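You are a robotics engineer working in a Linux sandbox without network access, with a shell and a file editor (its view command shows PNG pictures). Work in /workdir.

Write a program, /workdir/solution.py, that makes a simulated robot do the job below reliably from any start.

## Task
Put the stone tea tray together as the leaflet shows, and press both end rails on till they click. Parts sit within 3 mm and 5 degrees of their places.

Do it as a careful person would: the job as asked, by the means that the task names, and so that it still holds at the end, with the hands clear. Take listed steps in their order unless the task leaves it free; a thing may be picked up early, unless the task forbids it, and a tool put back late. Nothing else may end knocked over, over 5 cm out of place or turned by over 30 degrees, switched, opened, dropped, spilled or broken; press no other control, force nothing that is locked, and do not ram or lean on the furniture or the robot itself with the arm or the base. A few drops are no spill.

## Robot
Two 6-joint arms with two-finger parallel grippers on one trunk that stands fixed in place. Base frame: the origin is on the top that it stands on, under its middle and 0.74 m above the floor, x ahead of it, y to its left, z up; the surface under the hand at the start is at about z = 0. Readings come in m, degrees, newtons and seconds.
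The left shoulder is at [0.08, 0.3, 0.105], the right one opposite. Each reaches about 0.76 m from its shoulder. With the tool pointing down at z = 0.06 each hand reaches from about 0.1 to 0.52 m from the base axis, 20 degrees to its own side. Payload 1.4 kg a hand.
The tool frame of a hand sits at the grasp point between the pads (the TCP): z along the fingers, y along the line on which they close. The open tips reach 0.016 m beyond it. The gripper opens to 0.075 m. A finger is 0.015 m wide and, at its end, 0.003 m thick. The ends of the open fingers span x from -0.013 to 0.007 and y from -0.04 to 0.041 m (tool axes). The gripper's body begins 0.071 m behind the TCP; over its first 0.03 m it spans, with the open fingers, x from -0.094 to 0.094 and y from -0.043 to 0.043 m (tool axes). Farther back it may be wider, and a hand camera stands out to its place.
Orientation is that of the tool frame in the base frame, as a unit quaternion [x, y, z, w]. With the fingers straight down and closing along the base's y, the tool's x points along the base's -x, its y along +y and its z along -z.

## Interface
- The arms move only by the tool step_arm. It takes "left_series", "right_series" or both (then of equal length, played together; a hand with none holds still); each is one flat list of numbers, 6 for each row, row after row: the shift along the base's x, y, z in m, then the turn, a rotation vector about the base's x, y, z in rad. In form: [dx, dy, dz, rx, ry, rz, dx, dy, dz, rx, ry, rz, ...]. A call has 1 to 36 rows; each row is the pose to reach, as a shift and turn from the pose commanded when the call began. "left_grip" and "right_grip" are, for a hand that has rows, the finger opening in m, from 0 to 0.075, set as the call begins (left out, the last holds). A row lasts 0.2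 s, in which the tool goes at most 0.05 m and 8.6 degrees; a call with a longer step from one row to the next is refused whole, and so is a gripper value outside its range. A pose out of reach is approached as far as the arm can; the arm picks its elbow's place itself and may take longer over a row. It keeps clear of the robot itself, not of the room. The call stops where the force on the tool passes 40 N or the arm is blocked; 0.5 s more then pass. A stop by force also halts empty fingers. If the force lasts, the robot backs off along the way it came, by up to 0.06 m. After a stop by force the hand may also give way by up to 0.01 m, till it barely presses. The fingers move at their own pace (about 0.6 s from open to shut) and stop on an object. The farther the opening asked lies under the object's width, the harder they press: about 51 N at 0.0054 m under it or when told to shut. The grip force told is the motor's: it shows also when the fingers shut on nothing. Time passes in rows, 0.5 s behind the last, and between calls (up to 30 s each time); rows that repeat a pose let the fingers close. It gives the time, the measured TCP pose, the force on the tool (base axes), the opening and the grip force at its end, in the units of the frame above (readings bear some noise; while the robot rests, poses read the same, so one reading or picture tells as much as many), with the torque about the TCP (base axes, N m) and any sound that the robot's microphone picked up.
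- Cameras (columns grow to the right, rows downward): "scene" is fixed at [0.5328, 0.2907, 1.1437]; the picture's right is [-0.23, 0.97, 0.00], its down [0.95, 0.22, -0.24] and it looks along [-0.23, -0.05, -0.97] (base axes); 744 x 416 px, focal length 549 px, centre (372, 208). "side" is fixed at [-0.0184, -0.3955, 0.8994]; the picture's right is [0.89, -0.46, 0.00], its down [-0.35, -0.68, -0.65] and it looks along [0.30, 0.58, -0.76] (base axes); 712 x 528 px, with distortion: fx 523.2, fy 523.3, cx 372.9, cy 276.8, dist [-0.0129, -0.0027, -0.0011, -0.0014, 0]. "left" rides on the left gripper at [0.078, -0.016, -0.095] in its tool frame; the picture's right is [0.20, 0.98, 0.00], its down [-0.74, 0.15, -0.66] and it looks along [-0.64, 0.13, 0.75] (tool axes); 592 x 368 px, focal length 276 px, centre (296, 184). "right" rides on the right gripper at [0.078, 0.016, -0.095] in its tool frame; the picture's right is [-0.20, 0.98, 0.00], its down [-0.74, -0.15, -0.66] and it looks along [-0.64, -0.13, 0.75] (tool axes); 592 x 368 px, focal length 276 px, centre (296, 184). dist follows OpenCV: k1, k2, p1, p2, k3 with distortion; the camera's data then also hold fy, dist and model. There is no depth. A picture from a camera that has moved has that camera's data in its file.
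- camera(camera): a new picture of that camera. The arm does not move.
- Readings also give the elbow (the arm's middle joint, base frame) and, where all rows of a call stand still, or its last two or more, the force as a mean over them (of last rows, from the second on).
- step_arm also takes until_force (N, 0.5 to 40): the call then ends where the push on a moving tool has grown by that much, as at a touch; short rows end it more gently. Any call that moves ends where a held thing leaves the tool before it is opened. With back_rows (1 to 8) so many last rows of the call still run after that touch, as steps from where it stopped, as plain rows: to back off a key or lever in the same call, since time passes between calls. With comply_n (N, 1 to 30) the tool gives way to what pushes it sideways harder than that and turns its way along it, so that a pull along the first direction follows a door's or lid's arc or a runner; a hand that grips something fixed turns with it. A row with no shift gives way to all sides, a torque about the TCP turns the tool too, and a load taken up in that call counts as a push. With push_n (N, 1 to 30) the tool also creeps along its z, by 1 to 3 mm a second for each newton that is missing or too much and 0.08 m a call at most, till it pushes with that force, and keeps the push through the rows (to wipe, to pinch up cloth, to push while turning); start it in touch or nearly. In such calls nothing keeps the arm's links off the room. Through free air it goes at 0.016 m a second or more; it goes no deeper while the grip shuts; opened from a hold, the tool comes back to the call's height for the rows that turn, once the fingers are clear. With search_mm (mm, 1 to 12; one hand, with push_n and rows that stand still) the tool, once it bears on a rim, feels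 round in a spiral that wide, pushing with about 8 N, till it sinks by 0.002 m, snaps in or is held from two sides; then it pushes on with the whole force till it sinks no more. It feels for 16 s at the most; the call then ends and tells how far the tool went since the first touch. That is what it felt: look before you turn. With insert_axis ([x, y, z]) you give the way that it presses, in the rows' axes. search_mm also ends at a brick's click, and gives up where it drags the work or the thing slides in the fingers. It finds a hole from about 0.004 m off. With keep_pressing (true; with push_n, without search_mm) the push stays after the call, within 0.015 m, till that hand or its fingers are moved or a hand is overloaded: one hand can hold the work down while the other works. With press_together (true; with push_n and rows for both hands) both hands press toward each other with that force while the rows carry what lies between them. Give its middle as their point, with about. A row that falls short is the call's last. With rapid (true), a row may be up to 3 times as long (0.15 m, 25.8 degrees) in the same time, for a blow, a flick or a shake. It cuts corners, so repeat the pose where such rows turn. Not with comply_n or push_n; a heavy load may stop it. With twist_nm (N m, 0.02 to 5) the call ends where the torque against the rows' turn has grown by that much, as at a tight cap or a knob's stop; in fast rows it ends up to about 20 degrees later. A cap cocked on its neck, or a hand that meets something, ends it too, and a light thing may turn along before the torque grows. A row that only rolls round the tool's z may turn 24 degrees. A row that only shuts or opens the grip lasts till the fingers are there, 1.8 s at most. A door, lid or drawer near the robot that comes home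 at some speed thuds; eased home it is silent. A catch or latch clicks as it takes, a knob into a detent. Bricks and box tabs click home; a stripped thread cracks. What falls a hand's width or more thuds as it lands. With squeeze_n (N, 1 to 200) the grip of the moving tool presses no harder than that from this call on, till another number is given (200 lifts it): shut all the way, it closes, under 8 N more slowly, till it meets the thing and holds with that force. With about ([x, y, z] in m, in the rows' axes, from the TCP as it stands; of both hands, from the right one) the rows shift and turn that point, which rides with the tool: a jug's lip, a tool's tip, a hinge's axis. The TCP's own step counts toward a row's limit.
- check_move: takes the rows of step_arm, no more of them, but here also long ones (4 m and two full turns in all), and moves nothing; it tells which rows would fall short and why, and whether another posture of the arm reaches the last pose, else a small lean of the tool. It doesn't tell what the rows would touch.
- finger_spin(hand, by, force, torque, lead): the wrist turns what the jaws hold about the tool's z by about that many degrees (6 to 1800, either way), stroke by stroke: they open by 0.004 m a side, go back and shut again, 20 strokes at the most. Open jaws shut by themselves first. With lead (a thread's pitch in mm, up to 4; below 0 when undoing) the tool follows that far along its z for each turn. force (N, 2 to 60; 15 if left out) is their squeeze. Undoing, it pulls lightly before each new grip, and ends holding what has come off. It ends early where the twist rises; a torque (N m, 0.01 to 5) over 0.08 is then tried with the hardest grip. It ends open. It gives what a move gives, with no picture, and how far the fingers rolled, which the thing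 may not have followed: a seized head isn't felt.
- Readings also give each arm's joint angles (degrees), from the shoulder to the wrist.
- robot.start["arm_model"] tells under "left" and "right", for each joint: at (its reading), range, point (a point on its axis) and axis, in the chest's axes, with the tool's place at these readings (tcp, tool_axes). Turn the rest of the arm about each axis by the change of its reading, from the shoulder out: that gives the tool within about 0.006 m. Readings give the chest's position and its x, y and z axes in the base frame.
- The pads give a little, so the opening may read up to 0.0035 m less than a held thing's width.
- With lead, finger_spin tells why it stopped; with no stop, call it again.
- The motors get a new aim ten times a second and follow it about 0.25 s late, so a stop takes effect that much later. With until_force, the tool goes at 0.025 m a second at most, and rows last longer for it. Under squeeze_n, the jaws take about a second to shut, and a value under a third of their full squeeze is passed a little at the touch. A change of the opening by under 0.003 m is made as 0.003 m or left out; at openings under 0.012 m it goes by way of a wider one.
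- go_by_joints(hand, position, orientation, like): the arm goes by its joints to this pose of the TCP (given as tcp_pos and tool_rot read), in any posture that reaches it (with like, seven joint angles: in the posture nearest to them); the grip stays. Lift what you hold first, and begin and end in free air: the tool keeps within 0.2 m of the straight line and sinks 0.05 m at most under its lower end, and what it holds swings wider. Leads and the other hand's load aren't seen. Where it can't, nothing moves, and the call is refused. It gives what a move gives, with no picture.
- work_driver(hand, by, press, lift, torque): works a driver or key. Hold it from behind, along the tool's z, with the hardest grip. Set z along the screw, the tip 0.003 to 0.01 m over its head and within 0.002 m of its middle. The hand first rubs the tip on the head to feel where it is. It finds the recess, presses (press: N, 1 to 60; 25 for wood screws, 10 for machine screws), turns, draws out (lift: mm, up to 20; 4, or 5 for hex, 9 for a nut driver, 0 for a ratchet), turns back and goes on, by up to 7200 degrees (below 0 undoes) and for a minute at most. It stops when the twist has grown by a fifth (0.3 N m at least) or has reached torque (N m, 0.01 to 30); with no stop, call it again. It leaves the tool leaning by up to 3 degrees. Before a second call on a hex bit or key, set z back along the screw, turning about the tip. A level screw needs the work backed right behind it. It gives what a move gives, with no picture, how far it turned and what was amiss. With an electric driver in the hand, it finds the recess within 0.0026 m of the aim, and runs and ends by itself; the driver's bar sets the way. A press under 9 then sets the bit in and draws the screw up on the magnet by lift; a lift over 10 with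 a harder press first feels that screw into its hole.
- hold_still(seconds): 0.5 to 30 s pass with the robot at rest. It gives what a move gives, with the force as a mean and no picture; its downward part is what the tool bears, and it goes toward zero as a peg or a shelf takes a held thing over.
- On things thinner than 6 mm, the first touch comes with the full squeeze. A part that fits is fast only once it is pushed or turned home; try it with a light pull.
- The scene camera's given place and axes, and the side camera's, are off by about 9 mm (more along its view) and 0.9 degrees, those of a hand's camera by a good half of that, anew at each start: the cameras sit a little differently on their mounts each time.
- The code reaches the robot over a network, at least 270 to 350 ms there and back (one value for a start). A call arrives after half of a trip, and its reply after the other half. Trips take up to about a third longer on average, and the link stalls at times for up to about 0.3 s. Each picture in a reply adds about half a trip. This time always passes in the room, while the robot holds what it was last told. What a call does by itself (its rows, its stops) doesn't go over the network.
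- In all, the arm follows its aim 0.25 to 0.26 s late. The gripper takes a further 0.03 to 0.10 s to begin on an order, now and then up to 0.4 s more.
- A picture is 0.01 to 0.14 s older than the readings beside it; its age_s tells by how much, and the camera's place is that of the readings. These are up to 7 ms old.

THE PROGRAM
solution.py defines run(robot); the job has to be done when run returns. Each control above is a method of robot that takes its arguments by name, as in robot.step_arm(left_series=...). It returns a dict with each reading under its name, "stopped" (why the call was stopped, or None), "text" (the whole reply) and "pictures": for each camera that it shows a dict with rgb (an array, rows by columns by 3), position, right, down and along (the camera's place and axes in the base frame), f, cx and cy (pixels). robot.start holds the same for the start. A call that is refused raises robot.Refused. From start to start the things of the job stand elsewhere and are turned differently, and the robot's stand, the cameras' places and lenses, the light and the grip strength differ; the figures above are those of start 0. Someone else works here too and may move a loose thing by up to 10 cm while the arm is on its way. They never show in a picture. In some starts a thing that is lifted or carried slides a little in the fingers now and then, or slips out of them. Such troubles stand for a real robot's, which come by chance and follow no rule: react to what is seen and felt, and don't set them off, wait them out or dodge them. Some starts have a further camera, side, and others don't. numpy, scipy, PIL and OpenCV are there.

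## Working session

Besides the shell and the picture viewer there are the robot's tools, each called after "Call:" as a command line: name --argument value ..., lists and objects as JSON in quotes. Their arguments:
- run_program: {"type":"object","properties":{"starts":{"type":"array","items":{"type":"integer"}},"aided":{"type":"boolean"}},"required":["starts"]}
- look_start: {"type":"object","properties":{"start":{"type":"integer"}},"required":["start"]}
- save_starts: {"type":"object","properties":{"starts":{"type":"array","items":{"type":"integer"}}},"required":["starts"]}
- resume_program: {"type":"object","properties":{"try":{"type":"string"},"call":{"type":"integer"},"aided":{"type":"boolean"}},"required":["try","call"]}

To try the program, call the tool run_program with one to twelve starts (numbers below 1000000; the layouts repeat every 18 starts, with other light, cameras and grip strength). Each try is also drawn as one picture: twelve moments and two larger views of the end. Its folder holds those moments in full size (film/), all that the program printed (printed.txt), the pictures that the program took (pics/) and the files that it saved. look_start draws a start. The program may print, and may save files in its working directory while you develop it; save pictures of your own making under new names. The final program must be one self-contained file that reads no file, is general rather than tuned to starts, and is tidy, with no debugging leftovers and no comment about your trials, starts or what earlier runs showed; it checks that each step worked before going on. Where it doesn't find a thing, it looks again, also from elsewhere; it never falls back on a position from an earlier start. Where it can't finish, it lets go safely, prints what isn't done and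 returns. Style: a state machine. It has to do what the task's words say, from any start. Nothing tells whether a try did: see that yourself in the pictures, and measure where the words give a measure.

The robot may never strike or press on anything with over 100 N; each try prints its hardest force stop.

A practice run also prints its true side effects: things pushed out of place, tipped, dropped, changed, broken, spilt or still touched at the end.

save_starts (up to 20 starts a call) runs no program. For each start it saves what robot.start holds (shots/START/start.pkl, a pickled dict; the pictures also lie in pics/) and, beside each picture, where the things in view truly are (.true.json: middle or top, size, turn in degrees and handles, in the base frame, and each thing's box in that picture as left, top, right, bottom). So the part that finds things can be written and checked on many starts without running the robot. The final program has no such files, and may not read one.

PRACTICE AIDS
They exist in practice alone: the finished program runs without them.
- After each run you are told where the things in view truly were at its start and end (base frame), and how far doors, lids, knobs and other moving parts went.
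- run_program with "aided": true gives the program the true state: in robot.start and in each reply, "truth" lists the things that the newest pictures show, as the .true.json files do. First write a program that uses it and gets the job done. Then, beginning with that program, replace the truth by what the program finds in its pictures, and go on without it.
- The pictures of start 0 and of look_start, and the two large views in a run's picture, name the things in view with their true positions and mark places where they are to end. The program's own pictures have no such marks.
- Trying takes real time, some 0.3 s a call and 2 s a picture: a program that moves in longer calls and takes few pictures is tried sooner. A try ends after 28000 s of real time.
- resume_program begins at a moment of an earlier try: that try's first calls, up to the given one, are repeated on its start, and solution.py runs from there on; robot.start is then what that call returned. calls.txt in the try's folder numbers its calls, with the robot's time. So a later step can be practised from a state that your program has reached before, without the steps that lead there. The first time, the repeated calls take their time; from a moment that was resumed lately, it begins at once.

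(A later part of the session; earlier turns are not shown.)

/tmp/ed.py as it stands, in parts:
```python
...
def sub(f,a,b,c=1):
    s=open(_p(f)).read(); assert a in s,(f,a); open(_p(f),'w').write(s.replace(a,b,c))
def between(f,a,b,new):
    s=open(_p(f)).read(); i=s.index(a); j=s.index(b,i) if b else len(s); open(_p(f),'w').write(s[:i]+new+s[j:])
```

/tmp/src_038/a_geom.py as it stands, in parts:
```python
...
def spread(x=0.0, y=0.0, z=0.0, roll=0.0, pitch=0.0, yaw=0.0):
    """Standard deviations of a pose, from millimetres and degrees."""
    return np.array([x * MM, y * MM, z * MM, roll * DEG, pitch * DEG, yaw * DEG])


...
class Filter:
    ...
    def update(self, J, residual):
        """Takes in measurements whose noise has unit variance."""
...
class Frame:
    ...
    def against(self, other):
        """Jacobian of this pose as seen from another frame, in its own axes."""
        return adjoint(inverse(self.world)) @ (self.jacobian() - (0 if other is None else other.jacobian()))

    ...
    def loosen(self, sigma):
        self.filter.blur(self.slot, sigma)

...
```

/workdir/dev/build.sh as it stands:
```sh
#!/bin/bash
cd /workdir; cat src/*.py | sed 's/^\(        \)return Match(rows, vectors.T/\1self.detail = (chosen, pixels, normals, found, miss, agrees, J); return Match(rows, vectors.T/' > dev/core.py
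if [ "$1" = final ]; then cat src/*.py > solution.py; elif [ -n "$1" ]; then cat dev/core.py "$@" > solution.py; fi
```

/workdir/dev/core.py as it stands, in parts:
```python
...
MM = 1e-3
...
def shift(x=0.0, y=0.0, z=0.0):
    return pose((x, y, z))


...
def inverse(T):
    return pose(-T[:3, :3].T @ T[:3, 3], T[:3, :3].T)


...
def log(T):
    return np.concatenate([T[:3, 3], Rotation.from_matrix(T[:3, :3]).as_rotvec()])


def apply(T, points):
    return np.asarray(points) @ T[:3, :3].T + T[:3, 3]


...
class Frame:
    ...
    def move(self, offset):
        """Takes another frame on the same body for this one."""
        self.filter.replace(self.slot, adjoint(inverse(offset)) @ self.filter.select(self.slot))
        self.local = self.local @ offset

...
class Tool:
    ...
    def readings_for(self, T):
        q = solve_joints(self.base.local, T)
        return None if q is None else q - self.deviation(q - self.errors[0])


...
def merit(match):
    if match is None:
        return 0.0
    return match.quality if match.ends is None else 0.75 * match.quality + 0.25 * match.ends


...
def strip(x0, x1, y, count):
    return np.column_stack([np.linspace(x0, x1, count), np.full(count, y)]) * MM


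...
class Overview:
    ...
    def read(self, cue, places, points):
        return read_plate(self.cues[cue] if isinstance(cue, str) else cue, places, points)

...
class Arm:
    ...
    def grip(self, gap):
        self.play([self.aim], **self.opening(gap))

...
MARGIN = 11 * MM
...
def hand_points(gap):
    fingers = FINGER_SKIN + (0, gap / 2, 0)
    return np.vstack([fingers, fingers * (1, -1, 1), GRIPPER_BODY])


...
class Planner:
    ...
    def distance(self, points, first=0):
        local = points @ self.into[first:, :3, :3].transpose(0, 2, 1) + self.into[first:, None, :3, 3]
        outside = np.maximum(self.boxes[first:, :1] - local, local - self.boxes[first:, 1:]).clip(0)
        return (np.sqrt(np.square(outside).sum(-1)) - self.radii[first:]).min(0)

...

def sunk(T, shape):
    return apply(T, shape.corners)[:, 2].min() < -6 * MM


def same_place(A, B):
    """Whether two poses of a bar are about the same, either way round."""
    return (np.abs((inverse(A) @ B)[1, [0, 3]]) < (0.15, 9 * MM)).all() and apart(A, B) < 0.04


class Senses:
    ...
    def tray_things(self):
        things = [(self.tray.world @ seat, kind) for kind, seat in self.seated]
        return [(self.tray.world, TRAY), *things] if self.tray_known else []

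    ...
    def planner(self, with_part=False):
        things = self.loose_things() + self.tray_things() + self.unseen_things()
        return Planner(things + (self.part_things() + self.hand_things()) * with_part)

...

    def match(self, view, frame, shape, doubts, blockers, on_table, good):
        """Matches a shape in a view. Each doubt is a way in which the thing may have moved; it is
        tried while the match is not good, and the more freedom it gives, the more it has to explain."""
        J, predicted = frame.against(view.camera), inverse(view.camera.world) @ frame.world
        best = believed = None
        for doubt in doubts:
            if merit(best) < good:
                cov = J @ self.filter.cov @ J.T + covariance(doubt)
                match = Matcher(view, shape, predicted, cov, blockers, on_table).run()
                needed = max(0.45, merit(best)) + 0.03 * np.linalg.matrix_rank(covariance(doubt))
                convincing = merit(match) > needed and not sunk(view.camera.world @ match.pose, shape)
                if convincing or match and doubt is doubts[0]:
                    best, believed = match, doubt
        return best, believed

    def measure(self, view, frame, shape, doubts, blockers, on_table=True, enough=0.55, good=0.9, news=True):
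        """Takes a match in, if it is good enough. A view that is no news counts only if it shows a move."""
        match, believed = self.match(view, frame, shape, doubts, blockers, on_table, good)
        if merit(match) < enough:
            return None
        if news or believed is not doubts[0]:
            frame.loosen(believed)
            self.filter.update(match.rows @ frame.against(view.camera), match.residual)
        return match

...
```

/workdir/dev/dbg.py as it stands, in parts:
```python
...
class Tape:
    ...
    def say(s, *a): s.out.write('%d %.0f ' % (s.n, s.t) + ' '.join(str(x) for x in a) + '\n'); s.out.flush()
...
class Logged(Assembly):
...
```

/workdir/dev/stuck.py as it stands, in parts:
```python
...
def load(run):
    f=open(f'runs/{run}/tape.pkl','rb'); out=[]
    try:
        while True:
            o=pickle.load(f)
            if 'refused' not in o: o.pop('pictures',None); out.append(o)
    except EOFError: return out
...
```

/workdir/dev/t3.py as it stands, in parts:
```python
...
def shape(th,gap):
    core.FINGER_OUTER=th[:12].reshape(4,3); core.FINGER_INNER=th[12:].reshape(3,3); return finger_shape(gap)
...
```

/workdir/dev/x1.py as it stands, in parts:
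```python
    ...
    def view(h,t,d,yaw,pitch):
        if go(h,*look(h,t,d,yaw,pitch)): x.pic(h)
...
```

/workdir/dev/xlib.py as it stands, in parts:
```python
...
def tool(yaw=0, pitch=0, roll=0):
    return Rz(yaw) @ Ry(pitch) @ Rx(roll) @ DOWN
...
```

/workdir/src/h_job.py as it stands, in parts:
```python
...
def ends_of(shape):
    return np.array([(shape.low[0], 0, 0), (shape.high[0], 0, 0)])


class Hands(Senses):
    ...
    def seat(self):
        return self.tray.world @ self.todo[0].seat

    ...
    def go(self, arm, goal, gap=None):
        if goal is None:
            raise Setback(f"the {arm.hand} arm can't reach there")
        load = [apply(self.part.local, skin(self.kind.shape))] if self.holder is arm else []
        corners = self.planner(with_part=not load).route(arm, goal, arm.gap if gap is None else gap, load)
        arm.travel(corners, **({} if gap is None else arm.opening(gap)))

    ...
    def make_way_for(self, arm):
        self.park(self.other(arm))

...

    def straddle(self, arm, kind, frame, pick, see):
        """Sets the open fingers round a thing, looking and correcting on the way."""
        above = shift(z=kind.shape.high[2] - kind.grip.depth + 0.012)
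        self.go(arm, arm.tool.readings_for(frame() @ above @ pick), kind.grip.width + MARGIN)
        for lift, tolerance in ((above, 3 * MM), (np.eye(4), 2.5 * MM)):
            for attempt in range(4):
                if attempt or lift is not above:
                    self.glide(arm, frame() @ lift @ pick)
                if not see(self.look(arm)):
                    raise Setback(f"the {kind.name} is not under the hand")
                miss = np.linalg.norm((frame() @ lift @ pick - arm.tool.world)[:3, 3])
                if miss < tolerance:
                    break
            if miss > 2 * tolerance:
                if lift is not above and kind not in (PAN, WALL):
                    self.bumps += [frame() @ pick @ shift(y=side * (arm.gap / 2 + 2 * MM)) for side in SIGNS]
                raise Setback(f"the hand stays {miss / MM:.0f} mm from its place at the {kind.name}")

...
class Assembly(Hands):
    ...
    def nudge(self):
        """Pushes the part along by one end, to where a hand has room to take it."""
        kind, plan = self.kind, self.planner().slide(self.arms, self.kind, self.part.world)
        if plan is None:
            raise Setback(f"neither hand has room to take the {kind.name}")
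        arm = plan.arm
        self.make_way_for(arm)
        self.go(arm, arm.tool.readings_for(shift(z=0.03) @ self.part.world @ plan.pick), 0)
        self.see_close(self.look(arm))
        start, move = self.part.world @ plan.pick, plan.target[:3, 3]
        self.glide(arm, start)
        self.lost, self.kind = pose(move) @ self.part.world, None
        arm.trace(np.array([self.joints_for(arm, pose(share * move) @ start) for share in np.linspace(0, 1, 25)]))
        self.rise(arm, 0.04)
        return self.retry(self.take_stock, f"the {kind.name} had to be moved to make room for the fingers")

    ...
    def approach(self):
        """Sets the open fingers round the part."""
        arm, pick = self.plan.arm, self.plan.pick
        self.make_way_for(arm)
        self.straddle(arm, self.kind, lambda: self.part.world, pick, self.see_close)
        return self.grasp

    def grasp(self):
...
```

View /workdir/viz/a.png

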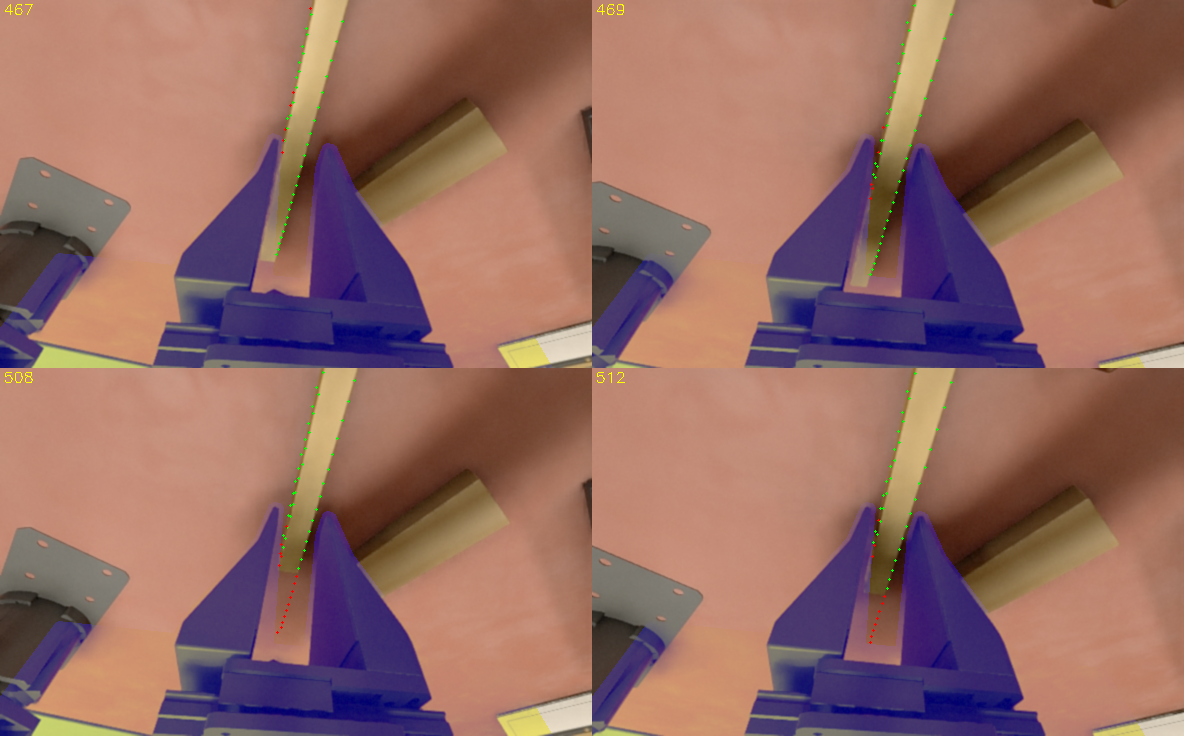

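```bash
cd /workdir; cat > /tmp/ends.py <<'EOF'
import glob,re,sys,collections,numpy as np
S=collections.defaultdict(list)
for f in sorted(sum([glob.glob(f'runs/{p}*/log.txt') for p in sys.argv[1:]],[])):
    state=None
    for l in open(f):
        w=l.split()
        if len(w)==3 and w[2].isupper(): state=w[2]; k=0
        m=re.match(r'(\d+) \d+ +(drip pan|bearer|pale slat|dark slat|end rail) (OK|FAIL) (.*?) \[',l)
        if m and state in('APPROACH','INSPECT') and m[3]=='OK':
            qs=[re.match(r'q([\d.]+)/([-\d.]+)',x) for x in m[4].split()]; qs=[(float(q[1]),None if q[2]=='-' else float(q[2])) for q in qs if q]
            if qs:
                q=max(qs,key=lambda q:q[0] if q[1] is None else .75*q[0]+.25*q[1]); S[state,m[2],min(k,1)].append((q[1],q[0],f[5:17],m[1])); k+=1
for k,v in sorted(S.items()):
    e=sorted([x for x in v if x[0] is not None]); print(k,len(v),'with ends',len(e),'median',e and e[len(e)//2][0],e[:4],'minq',sorted(x[1] for x in v)[:3])
EOF
python3 /tmp/ends.py 033 036 038 042; grep -n "class Shape" -A28 src/b_shapes.py; grep -n "def bar_shape" -A18 src/b_shapes.py
```

```text
('APPROACH', 'bearer', 0) 88 with ends 88 median 0.9 [(0.5, 0.57, '036_start115', '99'), (0.7, 0.68, '033_start106', '103'), (0.7, 0.79, '036_start120', '112'), (0.8, 0.74, '036_start118', '112')] minq [0.57, 0.68, 0.74]
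('APPROACH', 'bearer', 1) 146 with ends 146 median 0.8 [(0.5, 0.64, '036_start115', '101'), (0.6, 0.62, '036_start115', '103'), (0.6, 0.63, '033_start106', '107'), (0.6, 0.65, '036_start118', '88')] minq [0.62, 0.63, 0.64]
('APPROACH', 'dark slat', 0) 135 with ends 72 median 1.0 [(0.7, 0.78, '033_start110', '314'), (0.7, 0.85, '036_start116', '343'), (0.9, 0.56, '036_start120', '368'), (0.9, 0.68, '036_start115', '395')] minq [0.51, 0.52, 0.53]
('APPROACH', 'dark slat', 1) 191 with ends 74 median 1.0 [(0.5, 0.79, '038_start128', '331'), (0.6, 0.64, '038_start134', '339'), (0.6, 0.71, '033_start103', '344'), (0.7, 0.83, '033_start109', '289')] minq [0.45, 0.46, 0.5]
('APPROACH', 'drip pan', 0) 52 with ends 52 median 1.0 [(0.7, 0.94, '042_start148', '144'), (0.8, 0.52, '036_start120', '50'), (0.9, 0.79, '042_start148', '120'), (0.9, 0.81, '042_start148', '71')] minq [0.52, 0.79, 0.81]
('APPROACH', 'drip pan', 1) 76 with ends 76 median 1.0 [(0.7, 0.86, '038_start128', '48'), (0.8, 0.53, '036_start120', '52'), (0.8, 0.53, '036_start120', '56'), (0.8, 0.54, '036_start120', '54')] minq [0.53, 0.53, 0.54]
('APPROACH', 'end rail', 0) 83 with ends 83 median 1.0 [(0.7, 0.85, '036_start123', '467'), (0.8, 0.79, '038_start129', '839'), (0.8, 0.82, '033_start106', '578'), (0.8, 0.82, '036_start118', '446')] minq [0.77, 0.79, 0.8]
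('APPROACH', 'end rail', 1) 103 with ends 103 median 0.9 [(0.6, 0.81, '033_start110', '414'), (0.6, 0.87, '036_start113', '510'), (0.7, 0.74, '033_start106', '580'), (0.7, 0.82, '038_start128', '458')] minq [0.74, 0.77, 0.79]
('APPROACH', 'pale slat', 0) 299 with ends 165 median 0.9 [(0.6, 0.71, '033_start104', '342'), (0.6, 0.71, '033_start109', '201'), (0.6, 0.71, '036_start121', '224'), (0.6, 0.73, '038_start125', '229')] minq [0.66, 0.67, 0.68]
('APPROACH', 'pale slat', 1) 491 with ends 176 median 0.9 [(0.3, 0.68, '038_start134', '206'), (0.3, 0.86, '038_start124', '171'), (0.4, 0.69, '038_start134', '124'), (0.4, 0.87, '038_start124', '173')] minq [0.62, 0.62, 0.63]
('INSPECT', 'bearer', 0) 80 with ends 80 median 0.8 [(0.6, 0.8, '042_start148', '207'), (0.7, 0.77, '038_start130', '182'), (0.7, 0.78, '033_start104', '140'), (0.7, 0.79, '036_start118', '132')] minq [0.76, 0.77, 0.77]
('INSPECT', 'dark slat', 0) 78 with ends 77 median 1.0 [(0.7, 0.98, '038_start126', '340'), (0.8, 0.85, '036_start121', '352'), (0.9, 0.72, '036_start118', '339'), (0.9, 0.83, '038_start129', '733')] minq [0.72, 0.8, 0.83]
('INSPECT', 'drip pan', 0) 48 with ends 48 median 1.0 [(0.7, 0.83, '036_start118', '80'), (0.8, 0.73, '036_start117', '63'), (0.8, 0.82, '036_start115', '67'), (0.8, 0.82, '036_start120', '80')] minq [0.73, 0.82, 0.82]
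('INSPECT', 'end rail', 0) 76 with ends 76 median 0.9 [(0.7, 0.9, '042_start112', '738'), (0.8, 0.83, '042_start148', '985'), (0.9, 0.71, '036_start121', '506'), (0.9, 0.77, '038_start131', '522')] minq [0.71, 0.77, 0.78]
('INSPECT', 'pale slat', 0) 199 with ends 197 median 1.0 [(0.8, 0.86, '036_start118', '178'), (0.8, 0.86, '036_start118', '210'), (0.9, 0.96, '038_start127', '170'), (1.0, 0.79, '033_start102', '236')] minq [0.79, 0.8, 0.8]
11:class Shape:
12-    """Solid boxes and sampled edges of a thing, given in millimetres.
13-
14-    The origin is the middle of the underside and x runs lengthwise. Each edge points inward
15-    to its own face; `contrast` tells whether that face has more (1) or less (-1) of the
16-    shape's colour than the table behind it, and a top face is lighter than the side below it.
17-    `vague` is how far the rounding of an edge may seem to shift it, and `pegs` are pale spots.
18-    """
19-
20-    def __init__(self, boxes, edges, colour, vague=0.1, pegs=()):
21-        self.boxes = np.sort(np.array(boxes, float), axis=1) * MM
22-        self.low, self.high = self.boxes[:, 0].min(0), self.boxes[:, 1].max(0)
23-        self.corners = np.array(list(itertools.product(*zip(self.low, self.high))))
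24-        self.colour, self.vague, self.pegs = colour, vague * MM, np.reshape(pegs, (-1, 3)) * MM
25-        rows = []
26-        for number, edge in enumerate(edges):
27-            start, run = np.array(edge.start, float), np.subtract(edge.end, edge.start)
28-            length = np.linalg.norm(run)
29-            count = int(np.clip(length / 2.5, 1, 4 + length / 9))
30-            rows += [[*(start + run * (k + 1) / (count + 1)) * MM, *run / length, *edge.inward,
31-                      edge.on_top, edge.contrast, number] for k in range(count)]
32-        rows = np.array(rows).reshape(-1, 12)
33-        self.points, self.directions, self.inward = rows[:, :3], rows[:, 3:6], rows[:, 6:9]
34-        self.on_top, self.contrast, self.edge = rows[:, 9] > 0, rows[:, 10], rows[:, 11].astype(int)
35-
36-
37-def outline(x0, x1, y, z, contrast, on_top=True, hollow=False, corner=0):
38-    """The edges of a level rectangle: of a top face, of a hole in one, or of a foot."""
39-    sense = -1 if hollow else 1
45:def bar_shape(length, width, height, bevel, colour, contrast, pegs=()):
46-    x, y = length / 2, width / 2
47-    edges = outline(-x, x, y - bevel, height, contrast) + outline(-x, x, y, 1, 0, on_top=False)
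48-    return Shape([[(-x, -y, 0), (x, y, height)]], edges, colour, 0.15 + bevel / 3, pegs)
49-
50-
51-TOOTH_ENDS = [-95.5] + [notch + s * 7 for notch in range(-75, 76, 25) for s in (-1, 1)] + [95.5]
52-TEETH = list(zip(TOOTH_ENDS[::2], TOOTH_ENDS[1::2]))
53-NOTCHES = list(zip(TOOTH_ENDS[1::2], TOOTH_ENDS[2::2]))
54-
55-
56-def bearer_shape():
57-    boxes, edges = [[(-95.5, -6, 0), (95.5, 6, 11)]], outline(-95.5, 95.5, 6, 2.2, 0, on_top=False)
58-    for x0, x1 in TEETH:
59-        boxes.append([(x0, -6, 11), (x1, 6, 17.8)])
60-        edges += outline(x0, x1, 6, 17.8, 1)
61-    for x0, x1 in NOTCHES:
62-        edges += outline(x0, x1, 6, 11, 1)
63-    return Shape(boxes, edges, YELLOW)
```

```bash
cd /workdir; cat > /tmp/ends2.py <<'EOF'
import glob,re,sys
for f in sorted(sum([glob.glob(f'runs/{p}*/log.txt') for p in sys.argv[1:]],[])):
    state=None
    for l in open(f):
        w=l.split()
        if len(w)==3 and w[2].isupper(): state=w[2]
        m=re.match(r'(\d+) \d+ +(stone tray|drip pan|bearer|pale slat|dark slat|end rail) (OK|FAIL) (.*?) \[',l)
        if m and m[3]=='OK':
            qs=[re.match(r'q([\d.]+)/([-\d.]+)',x) for x in m[4].split()]; qs=[(float(q[1]),None if q[2]=='-' else float(q[2])) for q in qs if q]
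            q=max(qs,key=lambda q:q[0] if q[1] is None else .75*q[0]+.25*q[1])
            if q[1] is not None and q[1]<=0.35: print(f[5:17],state,l.strip()[:170])
EOF
python3 /tmp/ends2.py 033 036 038 042
```

```text
033_start103 CENTRE 90 248     stone tray OK q0.92/0.0/44 q0.92/0.0/44 q0.79/0.0/51 [-0.1 -0.4 -0.2 -0.1  0.  -0. ] true-est [3.5 6.1 1.3 0.1]
033_start104 CENTRE 76 212     stone tray OK q0.84/0.0/46 q0.84/0.0/46 q0.75/0.0/53 [-0.  -0.1  0.4 -0.  -0.  -0. ] true-est [ 6.9  0.1  1.2 -0.7]
033_start104 CENTRE 97 246     stone tray OK q0.85/0.0/48 q0.86/0.0/48 q0.79/0.0/51 [ 0.1 -0.1  0.4 -0.  -0.1 -0. ] true-est [ 7.   0.   1.2 -0.7]
033_start104 CENTRE 100 251     stone tray OK q0.86/0.0/48 q0.86/0.0/48 q0.85/0.0/48 [ 0.1 -0.3  0.1 -0.  -0.  -0. ] true-est [ 7.   0.   1.2 -0.7]
036_start115 EXAMINE 415 1114     stone tray OK q0.91/0.2/55 q0.91/0.2/56 q0.91/0.2/56 [ 0.3 -0.2  0.2 -0.  -0.   0. ] true-est [-1.1 -1.5  1.4  0.1]
038_start124 APPROACH 171 436     pale slat OK q0.85/0.3/76 q0.86/0.3/76 [ 0.  -0.2  0.  -0.  -0.  -0. ] true-est [ 4.7 -2.2 -0.1 -1.1]
038_start129 CENTRE 65 183     stone tray OK q0.92/0.0/52 q0.92/0.0/52 q0.88/0.2/55 [ 0.2  0.4  0.1  0.1 -0.   0. ] true-est [-5.2  6.4  1.4 -1. ]
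038_start133 EXAMINE 358 948     stone tray OK q0.84/0.0/58 q0.84/0.1/57 q0.84/0.1/58 [ 0.6 -0.6  0.7 -0.1 -0.1  0. ] true-est [-3.2 -3.4  1.4 -0.1]
038_start134 APPROACH 206 523     pale slat OK q0.68/0.3/72 [-0.2  0.3 -0.4  0.1  0.   0. ] true-est [15.7 -0.5 -0.1 -0.2]
```

```bash
cd /workdir; cat > /tmp/n3.py <<'EOF'
import sys; sys.argv=['x','none']
exec(open('/workdir/dev/stuck.py').read().split('for d in')[0])
for run in '042_start130 042_start148'.split():
  T=load(run); L=open(f'runs/{run}/log.txt').read().split('\n')
  a=[int(l.split()[0]) for l in L if 'SETBACK' in l and 'left the tool' in l][0]
  for n in range(a-3,a+2):
    o=T[n]; print(run,n,o.get('left_tcp_pos'),o.get('left_force'),o.get('left_finger_gap'),o.get('heard'),[(t['centre'],t['yaw'],t['tilt']) for t in o.get('truth') or [] if t['name'] in('drip pan','stone tea tray')])
  print(np.reshape(T[a]['call'][1]['left_series'],(-1,6))[:9].round(3))
EOF
python3 /tmp/n3.py; grep -h "left the tool" runs/03[368]*/log.txt runs/042*/log.txt | grep SETBACK | cut -c1-90; grep -B8 "SETBACK.*left the tool" runs/03[368]*/log.txt runs/042*/log.txt | grep -o "^runs.*log.txt-[0-9]* [0-9]* [A-Z_]*$"
```

```text
042_start130 75 None None None None [([0.403, 0.11, 0.027], -7.0, 0), ([0.386, 0.345, 0.01], 4.0, 0)]
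042_start130 76 [0.3847, 0.3438, 0.0237] [-1.0, 0.2, 0.1] 0.0076 None [([0.403, 0.11, 0.027], -7.0, 0), ([0.386, 0.345, 0.01], 4.0, 0)]
042_start130 77 [0.3846, 0.3443, 0.0435] [0.0, -0.4, -2.9] 0.0076 None [([0.403, 0.11, 0.027], -7.0, 0), ([0.387, 0.345, 0.029], 4.0, 0)]
042_start130 78 [0.3884, 0.3349, 0.1182] [-2.4, 0.3, 0.0] 0.0 None [([0.403, 0.11, 0.027], -7.0, 0), ([0.389, 0.345, 0.01], 4.0, 0)]
042_start130 79 [0.3888, 0.3353, 0.1184] [-0.3, -0.5, 0.0] 0.016 None [([0.403, 0.11, 0.027], -7.0, 0), ([0.389, 0.345, 0.01], 4.0, 0)]
[[ 0.001  0.     0.009 -0.     0.001  0.   ]
 [ 0.002  0.     0.027 -0.001  0.003  0.001]
 [ 0.001  0.001  0.055 -0.002  0.007  0.002]
 [ 0.003 -0.008  0.072 -0.001  0.003 -0.006]
 [ 0.013 -0.034  0.072  0.001 -0.012 -0.029]
 [ 0.02  -0.061  0.072  0.002 -0.026 -0.052]
 [ 0.025 -0.087  0.072  0.    -0.041 -0.074]
 [ 0.028 -0.115  0.072 -0.002 -0.055 -0.096]
 [ 0.029 -0.142  0.072 -0.007 -0.068 -0.118]]
042_start148 75 None None None None [([0.403, 0.112, 0.027], -7.0, 0), ([0.386, 0.345, 0.01], 4.0, 0)]
042_start148 76 [0.3851, 0.3439, 0.0241] [-1.2, -0.3, -0.3] 0.0076 None [([0.403, 0.112, 0.027], -7.0, 0), ([0.386, 0.345, 0.01], 4.0, 0)]
042_start148 77 [0.3852, 0.3442, 0.0437] [0.8, 0.1, -2.2] 0.0076 None [([0.403, 0.112, 0.027], -7.0, 0), ([0.387, 0.344, 0.029], 4.0, 0)]
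042_start148 78 [0.3931, 0.328, 0.1182] [-0.7, -0.9, 0.5] 0.0 None [([0.403, 0.112, 0.027], -7.0, 0), ([0.391, 0.345, 0.01], 4.0, 0)]
042_start148 79 [0.3931, 0.3281, 0.1182] [0.6, 0.5, -0.2] 0.016 None [([0.403, 0.112, 0.027], -7.0, 0), ([0.391, 0.345, 0.01], 4.0, 0)]
[[ 0.001  0.     0.009 -0.     0.001  0.   ]
 [ 0.002  0.     0.027 -0.001  0.002  0.   ]
 [ 0.002  0.     0.054 -0.001  0.004  0.001]
 [ 0.004 -0.009  0.072 -0.001  0.    -0.008]
 [ 0.013 -0.034  0.072  0.    -0.015 -0.032]
 [ 0.021 -0.06   0.072 -0.    -0.029 -0.056]
 [ 0.026 -0.087  0.072 -0.002 -0.043 -0.08 ]
 [ 0.029 -0.114  0.072 -0.006 -0.057 -0.104]
 [ 0.03  -0.141  0.072 -0.011 -0.07  -0.127]]
50 154 SETBACK the left arm was stopped: stopped in row 7 (left hand): the held thing left
51 161 SETBACK the left arm was stopped: stopped in row 7 (left hand): the held thing left
441 1180 SETBACK the left arm was stopped: stopped in row 4 (left hand): the held thing le
252 659 SETBACK the right arm was stopped: stopped in row 8 (right hand): the held thing l
78 220 SETBACK the left arm was stopped: stopped in row 5 (left hand): the held thing left
78 225 SETBACK the left arm was stopped: stopped in row 5 (left hand): the held thing left
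420 861 SETBACK the left arm was stopped: stopped in row 6 (left hand): the held thing lef
runs/033_start102/log.txt-44 142 APPROACH
runs/033_start102/log.txt-48 150 GRASP
runs/033_start107/log.txt-48 154 GRASP
runs/033_start107/log.txt-50 159 ALIGN
runs/036_start122/log.txt-438 1174 GRASP
runs/036_start122/log.txt-440 1178 ALIGN
runs/038_start127/log.txt-249 652 GRASP
runs/038_start127/log.txt-251 657 SET_ASIDE
runs/042_start130/log.txt-75 214 GRASP
runs/042_start130/log.txt-77 218 ALIGN
runs/042_start148/log.txt-75 219 GRASP
runs/042_start148/log.txt-77 224 ALIGN
runs/042_start148/log.txt-417 854 GRASP
runs/042_start148/log.txt-419 859 ALIGN
```

```bash
cd /workdir; cat > /tmp/e6.py <<'EOF'
exec(open('/tmp/ed.py').read())
sub('g_senses','''                convincing = merit(match) > needed and not sunk(view.camera.world @ match.pose, shape)
''','''                convincing = merit(match) > needed and self.has_room(frame, view.camera.world @ match.pose, shape)
''')
sub('g_senses','''def sunk(T, shape):
    return apply(T, shape.corners)[:, 2].min() < -6 * MM


''','')
sub('g_senses','''    def match(self, view''','''    def has_room(self, frame, T, shape):
        """Whether a thing can be at a pose: not sunk in the table, and not in the place of a seated part."""
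        taken = any(same_place(T, seat) and abs(T[2, 3] - seat[2, 3]) < 6 * MM for seat, _ in self.tray_things()[1:])
        return apply(T, shape.corners)[:, 2].min() > -6 * MM and not (taken and frame is self.part)

    def match(self, view''')
sub('g_senses','''        """Takes a match in, if it is good enough. A view that is no news counts only if it shows a move."""
        match, believed = self.match(view, frame, shape, doubts, blockers, on_table, good)
        if merit(match) < enough:
''','''        """Takes a match in, if it is good enough and a part's ends are where it says. A view that is no
        news counts only if it shows a move."""
        match, believed = self.match(view, frame, shape, doubts, blockers, on_table, good)
        if merit(match) < enough or frame is self.part and match.ends is not None and match.ends < 0.25:
''')
between('h_job','''    def straddle(self''','''            for attempt in range(4):''','''    def straddle(self, arm, kind, frame, pick, see, wider=0):
        """Sets the open fingers round a thing, looking and correcting on the way; above it they are opened
        `wider` if there is room, to show its far end."""
        above, gap = shift(z=kind.shape.high[2] - kind.grip.depth + 0.012), kind.grip.width + MARGIN
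        wider *= self.planner().distance(apply(frame() @ above @ pick, hand_points(gap + wider))).min() > 4 * MM
        self.go(arm, arm.tool.readings_for(frame() @ above @ pick), gap + wider)
        for lift, tolerance in ((above, 3 * MM), (np.eye(4), 2.5 * MM)):
            if wider and lift is not above:
                arm.grip(gap)
''')
sub('h_job','''        arm, pick = self.plan.arm, self.plan.pick
        self.make_way_for(arm)
        self.straddle(arm, self.kind, lambda: self.part.world, pick, self.see_close)
''','''        arm, pick = self.plan.arm, self.plan.pick
        near_end = apply(inverse(pick), ends_of(self.kind.shape))[:, 0].max()
        self.make_way_for(arm)
        self.straddle(arm, self.kind, lambda: self.part.world, pick, self.see_close, 0.016 * (near_end > 0.065))
''')
EOF
python3 /tmp/e6.py; grep -n "sunk(" src/*.py; grep -n "def straddle" -A24 src/h_job.py; grep -n "NUDGE" -A12 runs/042_start112/log.txt | grep -v "stone tray" | cut -c1-200 | head -50; python3 - <<'EOF'
import sys; sys.argv=['x','none']
exec(open('/workdir/dev/stuck.py').read().split('for d in')[0])
for run in '042_start112 042_start128 042_start148 042_start130'.split():
  T=load(run); L=open(f'runs/{run}/log.txt').read().split('\n')
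  for l in L:
    if 'had to be moved' in l:
      a=int(l.split()[0]); key='slat' if 'slat' in l else 'bearer' if 'bearer' in l else 'rail'; out=[]
      for n in (a-2,a):
        o=T[n]; h='left' if 'left' in str(o['call'][1].keys())+str(o['call'][1].get('camera')) else 'right'
        p=np.array(o[h+'_tcp_pos']); ts=[t for t in o.get('truth') or [] if key in t['name'] and 'block' not in t['name']]
        out.append({i:t for i,t in enumerate(ts)})
      print(run,a,key,[(u['centre'],v['centre'],u['yaw'],v['yaw'],v['tilt']) for u in out[0].values() for v in out[1].values() if 0.004<np.linalg.norm(np.subtract(u['centre'],v['centre']))<0.06 and u not in out[1].values() and v not in out[0].values()])
EOF
```

```text
113:    def straddle(self, arm, kind, frame, pick, see, wider=0):
114-        """Sets the open fingers round a thing, looking and correcting on the way; above it they are opened
115-        `wider` if there is room, to show its far end."""
116-        above, gap = shift(z=kind.shape.high[2] - kind.grip.depth + 0.012), kind.grip.width + MARGIN
117-        wider *= self.planner().distance(apply(frame() @ above @ pick, hand_points(gap + wider))).min() > 4 * MM
118-        self.go(arm, arm.tool.readings_for(frame() @ above @ pick), gap + wider)
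119-        for lift, tolerance in ((above, 3 * MM), (np.eye(4), 2.5 * MM)):
120-            if wider and lift is not above:
121-                arm.grip(gap)
122-            for attempt in range(4):
123-                if attempt or lift is not above:
124-                    self.glide(arm, frame() @ lift @ pick)
125-                if not see(self.look(arm)):
126-                    raise Setback(f"the {kind.name} is not under the hand")
127-                miss = np.linalg.norm((frame() @ lift @ pick - arm.tool.world)[:3, 3])
128-                if miss < tolerance:
129-                    break
130-            if miss > 2 * tolerance:
131-                if lift is not above and kind not in (PAN, WALL):
132-                    self.bumps += [frame() @ pick @ shift(y=side * (arm.gap / 2 + 2 * MM)) for side in SIGNS]
133-                raise Setback(f"the hand stays {miss / MM:.0f} mm from its place at the {kind.name}")
134-
135-    @staticmethod
136-    def gripping(arm, kind):
137-        return abs(arm.gap - kind.grip.width + 1 * MM) < 2.5 * MM
137:147 400 NUDGE
138-149 408     bearer OK q0.92/0.9/149 [ 0.7 -0.7  0.3  0.1  0.1 -0.1] true-est [-1.   1.9  1.5  0.4]
139-150 411       glide [  2.4  -1.3 -30.9] miss [-0.7  0.5 -0.2] dq [-0.3  0.7  5.8 -6.6 -0.   0.1] err [ 0.12  0.09 -0.1   0.15 -0.04  0.11]
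140-152 420       glide [-0. -0. 40.] miss [ 0.4 -0.4 -1.6] dq [-0.  -1.6 -6.7  8.2 -0.   0. ] err [-0.08  0.13  0.14 -0.22  0.01  0.1 ]
141-152 420 SETBACK the bearer had to be moved to make room for the fingers
142-152 420 TAKE_STOCK
144-155 432    survey leaflet pale(394,-458,150|118) pale(399,-67,175|117) pale(448,-365,1|117) pale(397,-155,175|117) bear(299,524,17|116) bear(396,464,3|116) pale(393,-203,0|116) end (142,120,81|87)
145-155 432 CHOOSE
146-155 432 TRACE_LOST
--
239:235 654 NUDGE
240-237 659     pale slat FAIL none none [ 0.  0.  0.  0.  0. -0.] true-est [-1.6 -3.8 -0.1  0.1]
241-237 659     pale slat FAIL none [ 0.  0.  0.  0.  0. -0.] true-est [-1.6 -3.8 -0.1  0.1]
242-238 662       glide [  0.   -1.1 -32.1] miss [-0.2  1.5  0.4] dq [-0.1  1.3  5.1 -6.4 -0.1  0.2] err [ 0.13 -0.28  0.41 -0.06 -0.09 -0.07]
243-240 672       glide [-0.  0. 40.] miss [-0.8  0.1 -2.7] dq [ 0.   0.3 -9.6  9.3  0.  -0. ] err [-0.03  0.11  0.47 -0.29 -0.09  0.04]
244-240 672 SETBACK the pale slat had to be moved to make room for the fingers
245-240 672 TAKE_STOCK
247-243 684    survey leaflet pale(393,-457,151|118) pale(393,-153,175|117) pale(426,-69,174|117) pale(448,-362,1|117) pale(392,-203,0|116) end (142,120,81|87) dark(361,-247,174|80) dark(437,-300,-1|6
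248-243 684 CHOOSE
249-243 684 TRACE_LOST
--
488:520 1341 NUDGE
489-523 1345     dark slat OK q0.78/0.7/12 q0.78/1.0/12 [-0.4  0.4  0.5 -0.1 -0.  -0. ] true-est [-3.2 -5.4 -0.1  0.2]
490-524 1348       glide [  1.1  -0.  -30.5] miss [-0.7  0.1  0.3] dq [-0.   3.1  4.9 -7.8 -0.   0. ] err [ 0.03 -0.02  0.05  0.15  0.05 -0.12]
491-526 1357       glide [-0. -0. 40.] miss [-0.3  0.3  0.8] dq [-0.1 -3.1 -6.6  9.7 -0.   0.1] err [ 0.08 -0.46  0.14 -0.02  0.01 -0.07]
492-526 1357 SETBACK the dark slat had to be moved to make room for the fingers
493-526 1357 TAKE_STOCK
495-529 1368    survey leaflet end (142,120,81|88) dark(390,-250,175|82) dark(443,-299,-1|66) end (218,191,92|62) rail(211,-57,89|112)
496-529 1368 CHOOSE
497-529 1368 TRACE_LOST
--
600:624 1620 NUDGE
601-653 1637     end rail OK q0.89/1.0/16 [ 0.2 -0.8  0.1  0.   0.1 -0.1] true-est [ 0.4 -1.   0.4  0.4]
602-654 1640       glide [  1.4   1.1 -28.7] miss [0.4 0.3 0.7] dq [ 0.3  2.1  5.4 -7.8 -0.1  0.1] err [ 0.25  0.02 -0.14  0.06 -0.23 -0.56]
603-656 1650       glide [-0.  0. 40.] miss [-0.6  0.6  0.3] dq [ 0.  -2.4 -7.9 10.3  0.  -0. ] err [ 0.34 -0.52  0.26 -0.14 -0.13 -0.47]
604-656 1650 SETBACK the end rail had to be moved to make room for the fingers
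605-656 1650 TAKE_STOCK
607-659 1662    survey leaflet end (142,121,81|87) end (218,155,91|72) rail(211,-59,89|112)
608-659 1662 CHOOSE
609-659 1662 TRACE_LOST
042_start112 152 bearer [([0.328, 0.538, 0.01], [0.299, 0.528, 0.01], 109.0, 109.0, 0)]
042_start112 240 slat [([0.399, -0.061, 0.007], [0.428, -0.064, 0.007], -4.0, -4.0, 0)]
042_start112 526 slat [([0.366, -0.244, 0.007], [0.397, -0.247, 0.007], -5.0, -4.0, 0)]
042_start112 656 rail [([0.22, 0.189, 0.015], [0.221, 0.159, 0.015], 2.0, 1.0, 0)]
042_start128 79 bearer [([0.257, 0.62, 0.009], [0.298, 0.621, 0.01], -94.0, -95.0, 0)]
042_start128 306 slat [([0.346, -0.086, 0.007], [0.312, -0.086, 0.007], -1.0, -1.0, 0)]
042_start128 455 rail []
042_start148 172 bearer [([0.328, 0.538, 0.01], [0.299, 0.53, 0.01], 109.0, 109.0, 0)]
042_start148 239 slat [([0.399, -0.061, 0.007], [0.428, -0.063, 0.007], -4.0, -4.0, 0)]
042_start148 672 slat [([0.366, -0.244, 0.007], [0.396, -0.246, 0.007], -5.0, -4.0, 0)]
042_start148 837 rail [([0.145, 0.123, 0.012], [0.141, 0.097, 0.012], 172.0, 172.0, 0)]
042_start130 152 bearer [([0.328, 0.538, 0.01], [0.3, 0.529, 0.01], 109.0, 109.0, 0)]
042_start130 215 slat [([0.399, -0.061, 0.007], [0.427, -0.063, 0.007], -4.0, -4.0, 0)]
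```

```bash
cd /workdir; cat > /tmp/along.py <<'EOF'
class Nud(Logged):
    did = set(); blind = False
    def approach(s):
        n = len(s.todo); mode = s.robot.start['left_tcp_pos'][0] * 1e4 % 2 < 1
        s.blind = False
        if 'slat' in s.kind.name and n not in s.did and not s.relayed:
            s.did.add(n); d = [40, -15, 74, -40, 15, -74, 28, -28][n % 8] * MM
            s.blind = BLIND; s.robot.say('FAKE shift', d, 'blind', s.blind); s.part.move(shift(d))
        return super().approach()
    def straddle(s, arm, kind, frame, pick, see, wider=0):
        if s.blind:
            def see(view):
                m, _ = s.match(view, s.part, s.kind.shape, [spread(0, 2, yaw=1)], s.tray_things(), True, 0.8)
                if m: s.part.loosen(spread(0, 2, yaw=1)); s.filter.update(m.rows @ s.part.against(view.camera), m.residual)
                return True
            wider = 0
        return super().straddle(arm, kind, frame, pick, see, wider)
def run(robot):
    global BLIND
    tape = Tape(robot); t = [t for t in robot.start['truth'] if t['name'] == 'stone tea tray'][0]; BLIND = t['centre'][1] > 0.2
    try: Nud(tape).run()
    except Exception: tape.say(traceback.format_exc()); raise
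Logged.STOP = staticmethod(lambda s, name: len(s.todo) <= 2)
EOF
dev/build.sh dev/dbg.py /tmp/along.py; grep -n "def move" -A4 src/a_geom.py
```

```text
250:    def move(self, offset):
251-        """Takes another frame on the same body for this one."""
252-        self.filter.replace(self.slot, adjoint(inverse(offset)) @ self.filter.select(self.slot))
253-        self.local = self.local @ offset
254-
--
306:    def moved_to(self, q, slack=None):
307-        """Takes new joint readings; `slack` tells on which side the backlash now lies."""
308-        travel = q - self.q
309-        keep = np.exp(-np.abs(travel) / 0.6)
310-        rest = slice(self.slot.stop - 6, self.slot.stop)
```

Call:
run_program --starts '[18,5,7,10]' --aided true

```text
start 18: the program ran to its end; ended at 1308 s after 474 calls; force stops 0; side effects: none; picture: runs/043_start18/film.png
truly, at the start (base frame, m): stone tea tray middle [0.372, 0.24, 0.027], turned -85.0 degrees; drip pan middle [0.33, 0.49, 0.01], turned 0.0 degrees; notched bearer middle [0.257, 0.62, 0.01], turned -90.0 degrees; notched bearer middle [0.407, 0.662, 0.01], turned -95.0 degrees; pale slat middle [0.371, -0.013, 0.007], turned -3.0 degrees; dark slat middle [0.249, -0.105, 0.007], turned 0.0 degrees; pale slat middle [0.342, 0.047, 0.007], turned -6.0 degrees; pale slat middle [0.44, -0.252, 0.007], turned 16.0 degrees; pale slat middle [0.311, -0.068, 0.007], turned 1.0 degrees; dark slat middle [0.339, -0.146, 0.007], turned 2.0 degrees; pale slat middle [0.336, -0.18, 0.007], turned 0.0 degrees; end rail middle [0.155, 0.388, 0.015], turned -6.0 degrees; end rail middle [0.141, 0.084, 0.015], turned 14.0 degrees; tea tray leaflet middle [0.615, 0.241, 0.133], turned -94.0 degrees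; rail block middle [0.155, 0.388, 0.007], turned -96.0 degrees; yellow tea caddy middle [0.32, -0.62, 0.017], turned -90.0 degrees
truly, at the end (base frame, m): stone tea tray middle [0.372, 0.24, 0.027], turned -85.0 degrees; drip pan middle [0.371, 0.241, 0.018], turned -85.0 degrees; notched bearer middle [0.379, 0.17, 0.04], turned -85.0 degrees; notched bearer middle [0.366, 0.31, 0.04], turned -85.0 degrees; pale slat middle [0.351, 0.2, 0.055], turned -85.0 degrees; dark slat middle [0.321, 0.252, 0.054], turned -85.0 degrees; pale slat middle [0.297, 0.234, 0.048], turned -85.0 degrees; pale slat middle [0.447, 0.248, 0.048], turned 95.0 degrees; pale slat middle [0.375, 0.211, 0.055], turned -85.0 degrees; dark slat middle [0.422, 0.245, 0.048], turned 95.0 degrees; pale slat middle [0.4, 0.216, 0.055], turned 95.0 degrees; end rail middle [0.156, 0.387, 0.015], turned -4.0 degrees; end rail middle [0.141, 0.084, 0.015], turned 14.0 degrees; tea tray leaflet middle [0.615, 0.241, 0.133], turned -94.0 degrees; rail block middle [0.155, 0.388, 0.007], turned -96.0 degrees; rail block middle [0.141, 0.084, 0.007], turned -76.0 degrees
Setback: the fingers read 0 mm, so they don't hold the pale slat.
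Setback: the pale slat stays 6 mm above its seat.
Setback: the pale slat stays 6 mm above its seat.
Setback: the pale slat lies 24 mm off its seat.
Setback: the pale slat had to be moved to make room for the fingers.
Setback: the dark slat stays 6 mm above its seat.
Setback: the dark slat stays 6 mm above its seat.
Setback: the dark slat stays 6 mm above its seat.
Setback: the dark slat doesn't go in with this grasp.

start 5: the program ran to its end; ended at 1292 s after 471 calls; force stops 0; side effects: none; picture: runs/043_start5/film.png
truly, at the start (base frame, m): stone tea tray middle [0.387, 0.176, 0.027], turned -90.0 degrees; drip pan middle [0.398, 0.428, 0.01], turned 0.0 degrees; notched bearer middle [0.469, 0.573, 0.01], turned -99.0 degrees; notched bearer middle [0.244, 0.636, 0.01], turned 148.0 degrees; pale slat middle [0.39, -0.051, 0.007], turned 5.0 degrees; dark slat middle [0.452, -0.356, 0.007], turned 156.0 degrees; pale slat middle [0.365, 0.012, 0.007], turned -2.0 degrees; pale slat middle [0.364, -0.274, 0.007], turned -1.0 degrees; pale slat middle [0.356, -0.13, 0.007], turned 6.0 degrees; dark slat middle [0.37, -0.177, 0.007], turned 0.0 degrees; pale slat middle [0.495, -0.218, 0.007], turned -174.0 degrees; end rail middle [0.206, 0.297, 0.015], turned 24.0 degrees; end rail middle [0.154, 0.055, 0.015], turned 0.0 degrees; rail block middle [0.206, 0.297, 0.007], turned -66.0 degrees; tea tray leaflet middle [0.64, 0.297, 0.133], turned -88.0 degrees; rail block middle [0.154, 0.055, 0.007], turned -90.0 degrees
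truly, at the end (base frame, m): stone tea tray middle [0.387, 0.176, 0.027], turned -90.0 degrees; drip pan middle [0.387, 0.176, 0.018], turned -90.0 degrees; notched bearer middle [0.386, 0.105, 0.04], turned -90.0 degrees; notched bearer middle [0.387, 0.246, 0.04], turned 90.0 degrees; pale slat middle [0.412, 0.176, 0.048], turned -90.0 degrees; dark slat middle [0.336, 0.176, 0.048], turned -90.0 degrees; pale slat middle [0.461, 0.175, 0.048], turned -90.0 degrees; pale slat middle [0.362, 0.177, 0.048], turned 90.0 degrees; pale slat middle [0.386, 0.176, 0.048], turned 90.0 degrees; dark slat middle [0.436, 0.175, 0.048], turned 90.0 degrees; pale slat middle [0.311, 0.177, 0.048], turned -90.0 degrees; end rail middle [0.206, 0.297, 0.015], turned 24.0 degrees; end rail middle [0.154, 0.055, 0.015], turned 0.0 degrees; rail block middle [0.206, 0.297, 0.007], turned -66.0 degrees; tea tray leaflet middle [0.64, 0.297, 0.133], turned -88.0 degrees; rail block middle [0.154, 0.055, 0.007], turned -90.0 degrees
Setback: the left arm can't reach there.
Setback: the pale slat is not under the hand.
Setback: the pale slat is not under the hand.
Setback: the pale slat is not under the hand.
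Setback: the pale slat is not under the hand.
Setback: the dark slat is not under the hand.
Setback: the dark slat is not under the hand.

start 7: the program ran to its end; ended at 1283 s after 488 calls; force stops 0; side effects: none; picture: runs/043_start7/film.png
truly, at the start (base frame, m): stone tea tray middle [0.367, 0.24, 0.027], turned -97.0 degrees; drip pan middle [0.319, 0.491, 0.01], turned 1.0 degrees; notched bearer middle [0.37, 0.616, 0.01], turned 92.0 degrees; notched bearer middle [0.41, 0.73, 0.01], turned 34.0 degrees; pale slat middle [0.332, -0.002, 0.007], turned 5.0 degrees; dark slat middle [0.459, -0.121, 0.007], turned -178.0 degrees; pale slat middle [0.272, 0.053, 0.007], turned 7.0 degrees; pale slat middle [0.38, -0.214, 0.007], turned 3.0 degrees; pale slat middle [0.345, -0.063, 0.007], turned -3.0 degrees; dark slat middle [0.37, -0.286, 0.007], turned 175.0 degrees; pale slat middle [0.318, -0.169, 0.007], turned -2.0 degrees; end rail middle [0.141, 0.375, 0.015], turned -3.0 degrees; end rail middle [0.117, 0.112, 0.015], turned 0.0 degrees; rail block middle [0.141, 0.375, 0.007], turned -93.0 degrees; yellow tea caddy middle [0.32, -0.62, 0.017], turned -90.0 degrees; green tea caddy middle [0.22, -0.62, 0.017], turned -90.0 degrees
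truly, at the end (base frame, m): stone tea tray middle [0.367, 0.24, 0.027], turned -97.0 degrees; drip pan middle [0.368, 0.242, 0.018], turned -97.0 degrees; notched bearer middle [0.376, 0.31, 0.04], turned 83.0 degrees; notched bearer middle [0.359, 0.171, 0.04], turned 83.0 degrees; pale slat middle [0.397, 0.278, 0.056], turned -97.0 degrees; dark slat middle [0.416, 0.221, 0.054], turned -97.0 degrees; pale slat middle [0.442, 0.231, 0.048], turned -97.0 degrees; pale slat middle [0.293, 0.25, 0.048], turned 83.0 degrees; pale slat middle [0.371, 0.273, 0.055], turned -97.0 degrees; dark slat middle [0.313, 0.205, 0.056], turned -97.0 degrees; pale slat middle [0.342, 0.244, 0.048], turned 83.0 degrees; end rail middle [0.141, 0.375, 0.015], turned -3.0 degrees; end rail middle [0.117, 0.112, 0.015], turned 0.0 degrees; rail block middle [0.117, 0.112, 0.007], turned -90.0 degrees; rail block middle [0.141, 0.375, 0.007], turned -93.0 degrees; tea tray leaflet middle [0.604, 0.299, 0.133], turned -92.0 degrees
Setback: the drip pan is not under the hand.
Setback: the pale slat stays 7 mm above its seat.
Setback: the pale slat stays 6 mm above its seat.
Setback: the pale slat stays 6 mm above its seat.
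Setback: the pale slat doesn't go in with this grasp.
Setback: the pale slat stays 6 mm above its seat.
Setback: the left arm can't reach there.
Setback: the left arm has no clear way.
Setback: the dark slat stays 6 mm above its seat.
Setback: the dark slat stays 6 mm above its seat.
Setback: the dark slat lies 18 mm off its seat.
Setback: neither hand has room to take the dark slat.
Setback: the dark slat lies 10 mm off its seat.
Setback: the dark slat is not under the hand.

start 10: the program ran to its end; ended at 1236 s after 446 calls; force stops 0; side effects: none; picture: runs/043_start10/film.png
truly, at the start (base frame, m): stone tea tray middle [0.414, 0.157, 0.027], turned 86.0 degrees; drip pan middle [0.377, 0.429, 0.01], turned 4.0 degrees; notched bearer middle [0.383, 0.577, 0.01], turned 92.0 degrees; notched bearer middle [0.436, 0.685, 0.01], turned -42.0 degrees; pale slat middle [0.392, -0.061, 0.007], turned -4.0 degrees; dark slat middle [0.356, -0.137, 0.007], turned -4.0 degrees; pale slat middle [0.362, -0.016, 0.007], turned 4.0 degrees; pale slat middle [0.502, -0.32, 0.007], turned -167.0 degrees; pale slat middle [0.386, -0.098, 0.007], turned 0.0 degrees; dark slat middle [0.399, -0.177, 0.007], turned 2.0 degrees; pale slat middle [0.348, -0.243, 0.007], turned -4.0 degrees; end rail middle [0.27, 0.202, 0.012], turned -179.0 degrees; end rail middle [0.166, 0.068, 0.015], turned -18.0 degrees; rail block middle [0.215, 0.295, 0.007], turned -90.0 degrees; tea tray leaflet middle [0.678, 0.113, 0.133], turned -94.0 degrees; rail block middle [0.166, 0.068, 0.007], turned -108.0 degrees
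truly, at the end (base frame, m): stone tea tray middle [0.414, 0.157, 0.027], turned 86.0 degrees; drip pan middle [0.414, 0.158, 0.018], turned -93.0 degrees; notched bearer middle [0.418, 0.227, 0.04], turned 86.0 degrees; notched bearer middle [0.41, 0.087, 0.04], turned -94.0 degrees; pale slat middle [0.439, 0.156, 0.048], turned -93.0 degrees; dark slat middle [0.463, 0.155, 0.048], turned -93.0 degrees; pale slat middle [0.488, 0.153, 0.048], turned 87.0 degrees; pale slat middle [0.339, 0.162, 0.048], turned -93.0 degrees; pale slat middle [0.414, 0.158, 0.048], turned -93.0 degrees; dark slat middle [0.364, 0.161, 0.048], turned 87.0 degrees; pale slat middle [0.389, 0.16, 0.048], turned 86.0 degrees; end rail middle [0.27, 0.202, 0.012], turned -179.0 degrees; end rail middle [0.166, 0.068, 0.015], turned -18.0 degrees; rail block middle [0.215, 0.295, 0.007], turned -90.0 degrees; rail block middle [0.166, 0.068, 0.007], turned -108.0 degrees; tea tray leaflet middle [0.678, 0.113, 0.133], turned -94.0 degrees
Setback: the pale slat is not under the hand.
Setback: the pale slat is not under the hand.
Setback: the pale slat is not under the hand.
Setback: the pale slat is not under the hand.
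Setback: the dark slat is not under the hand.
```

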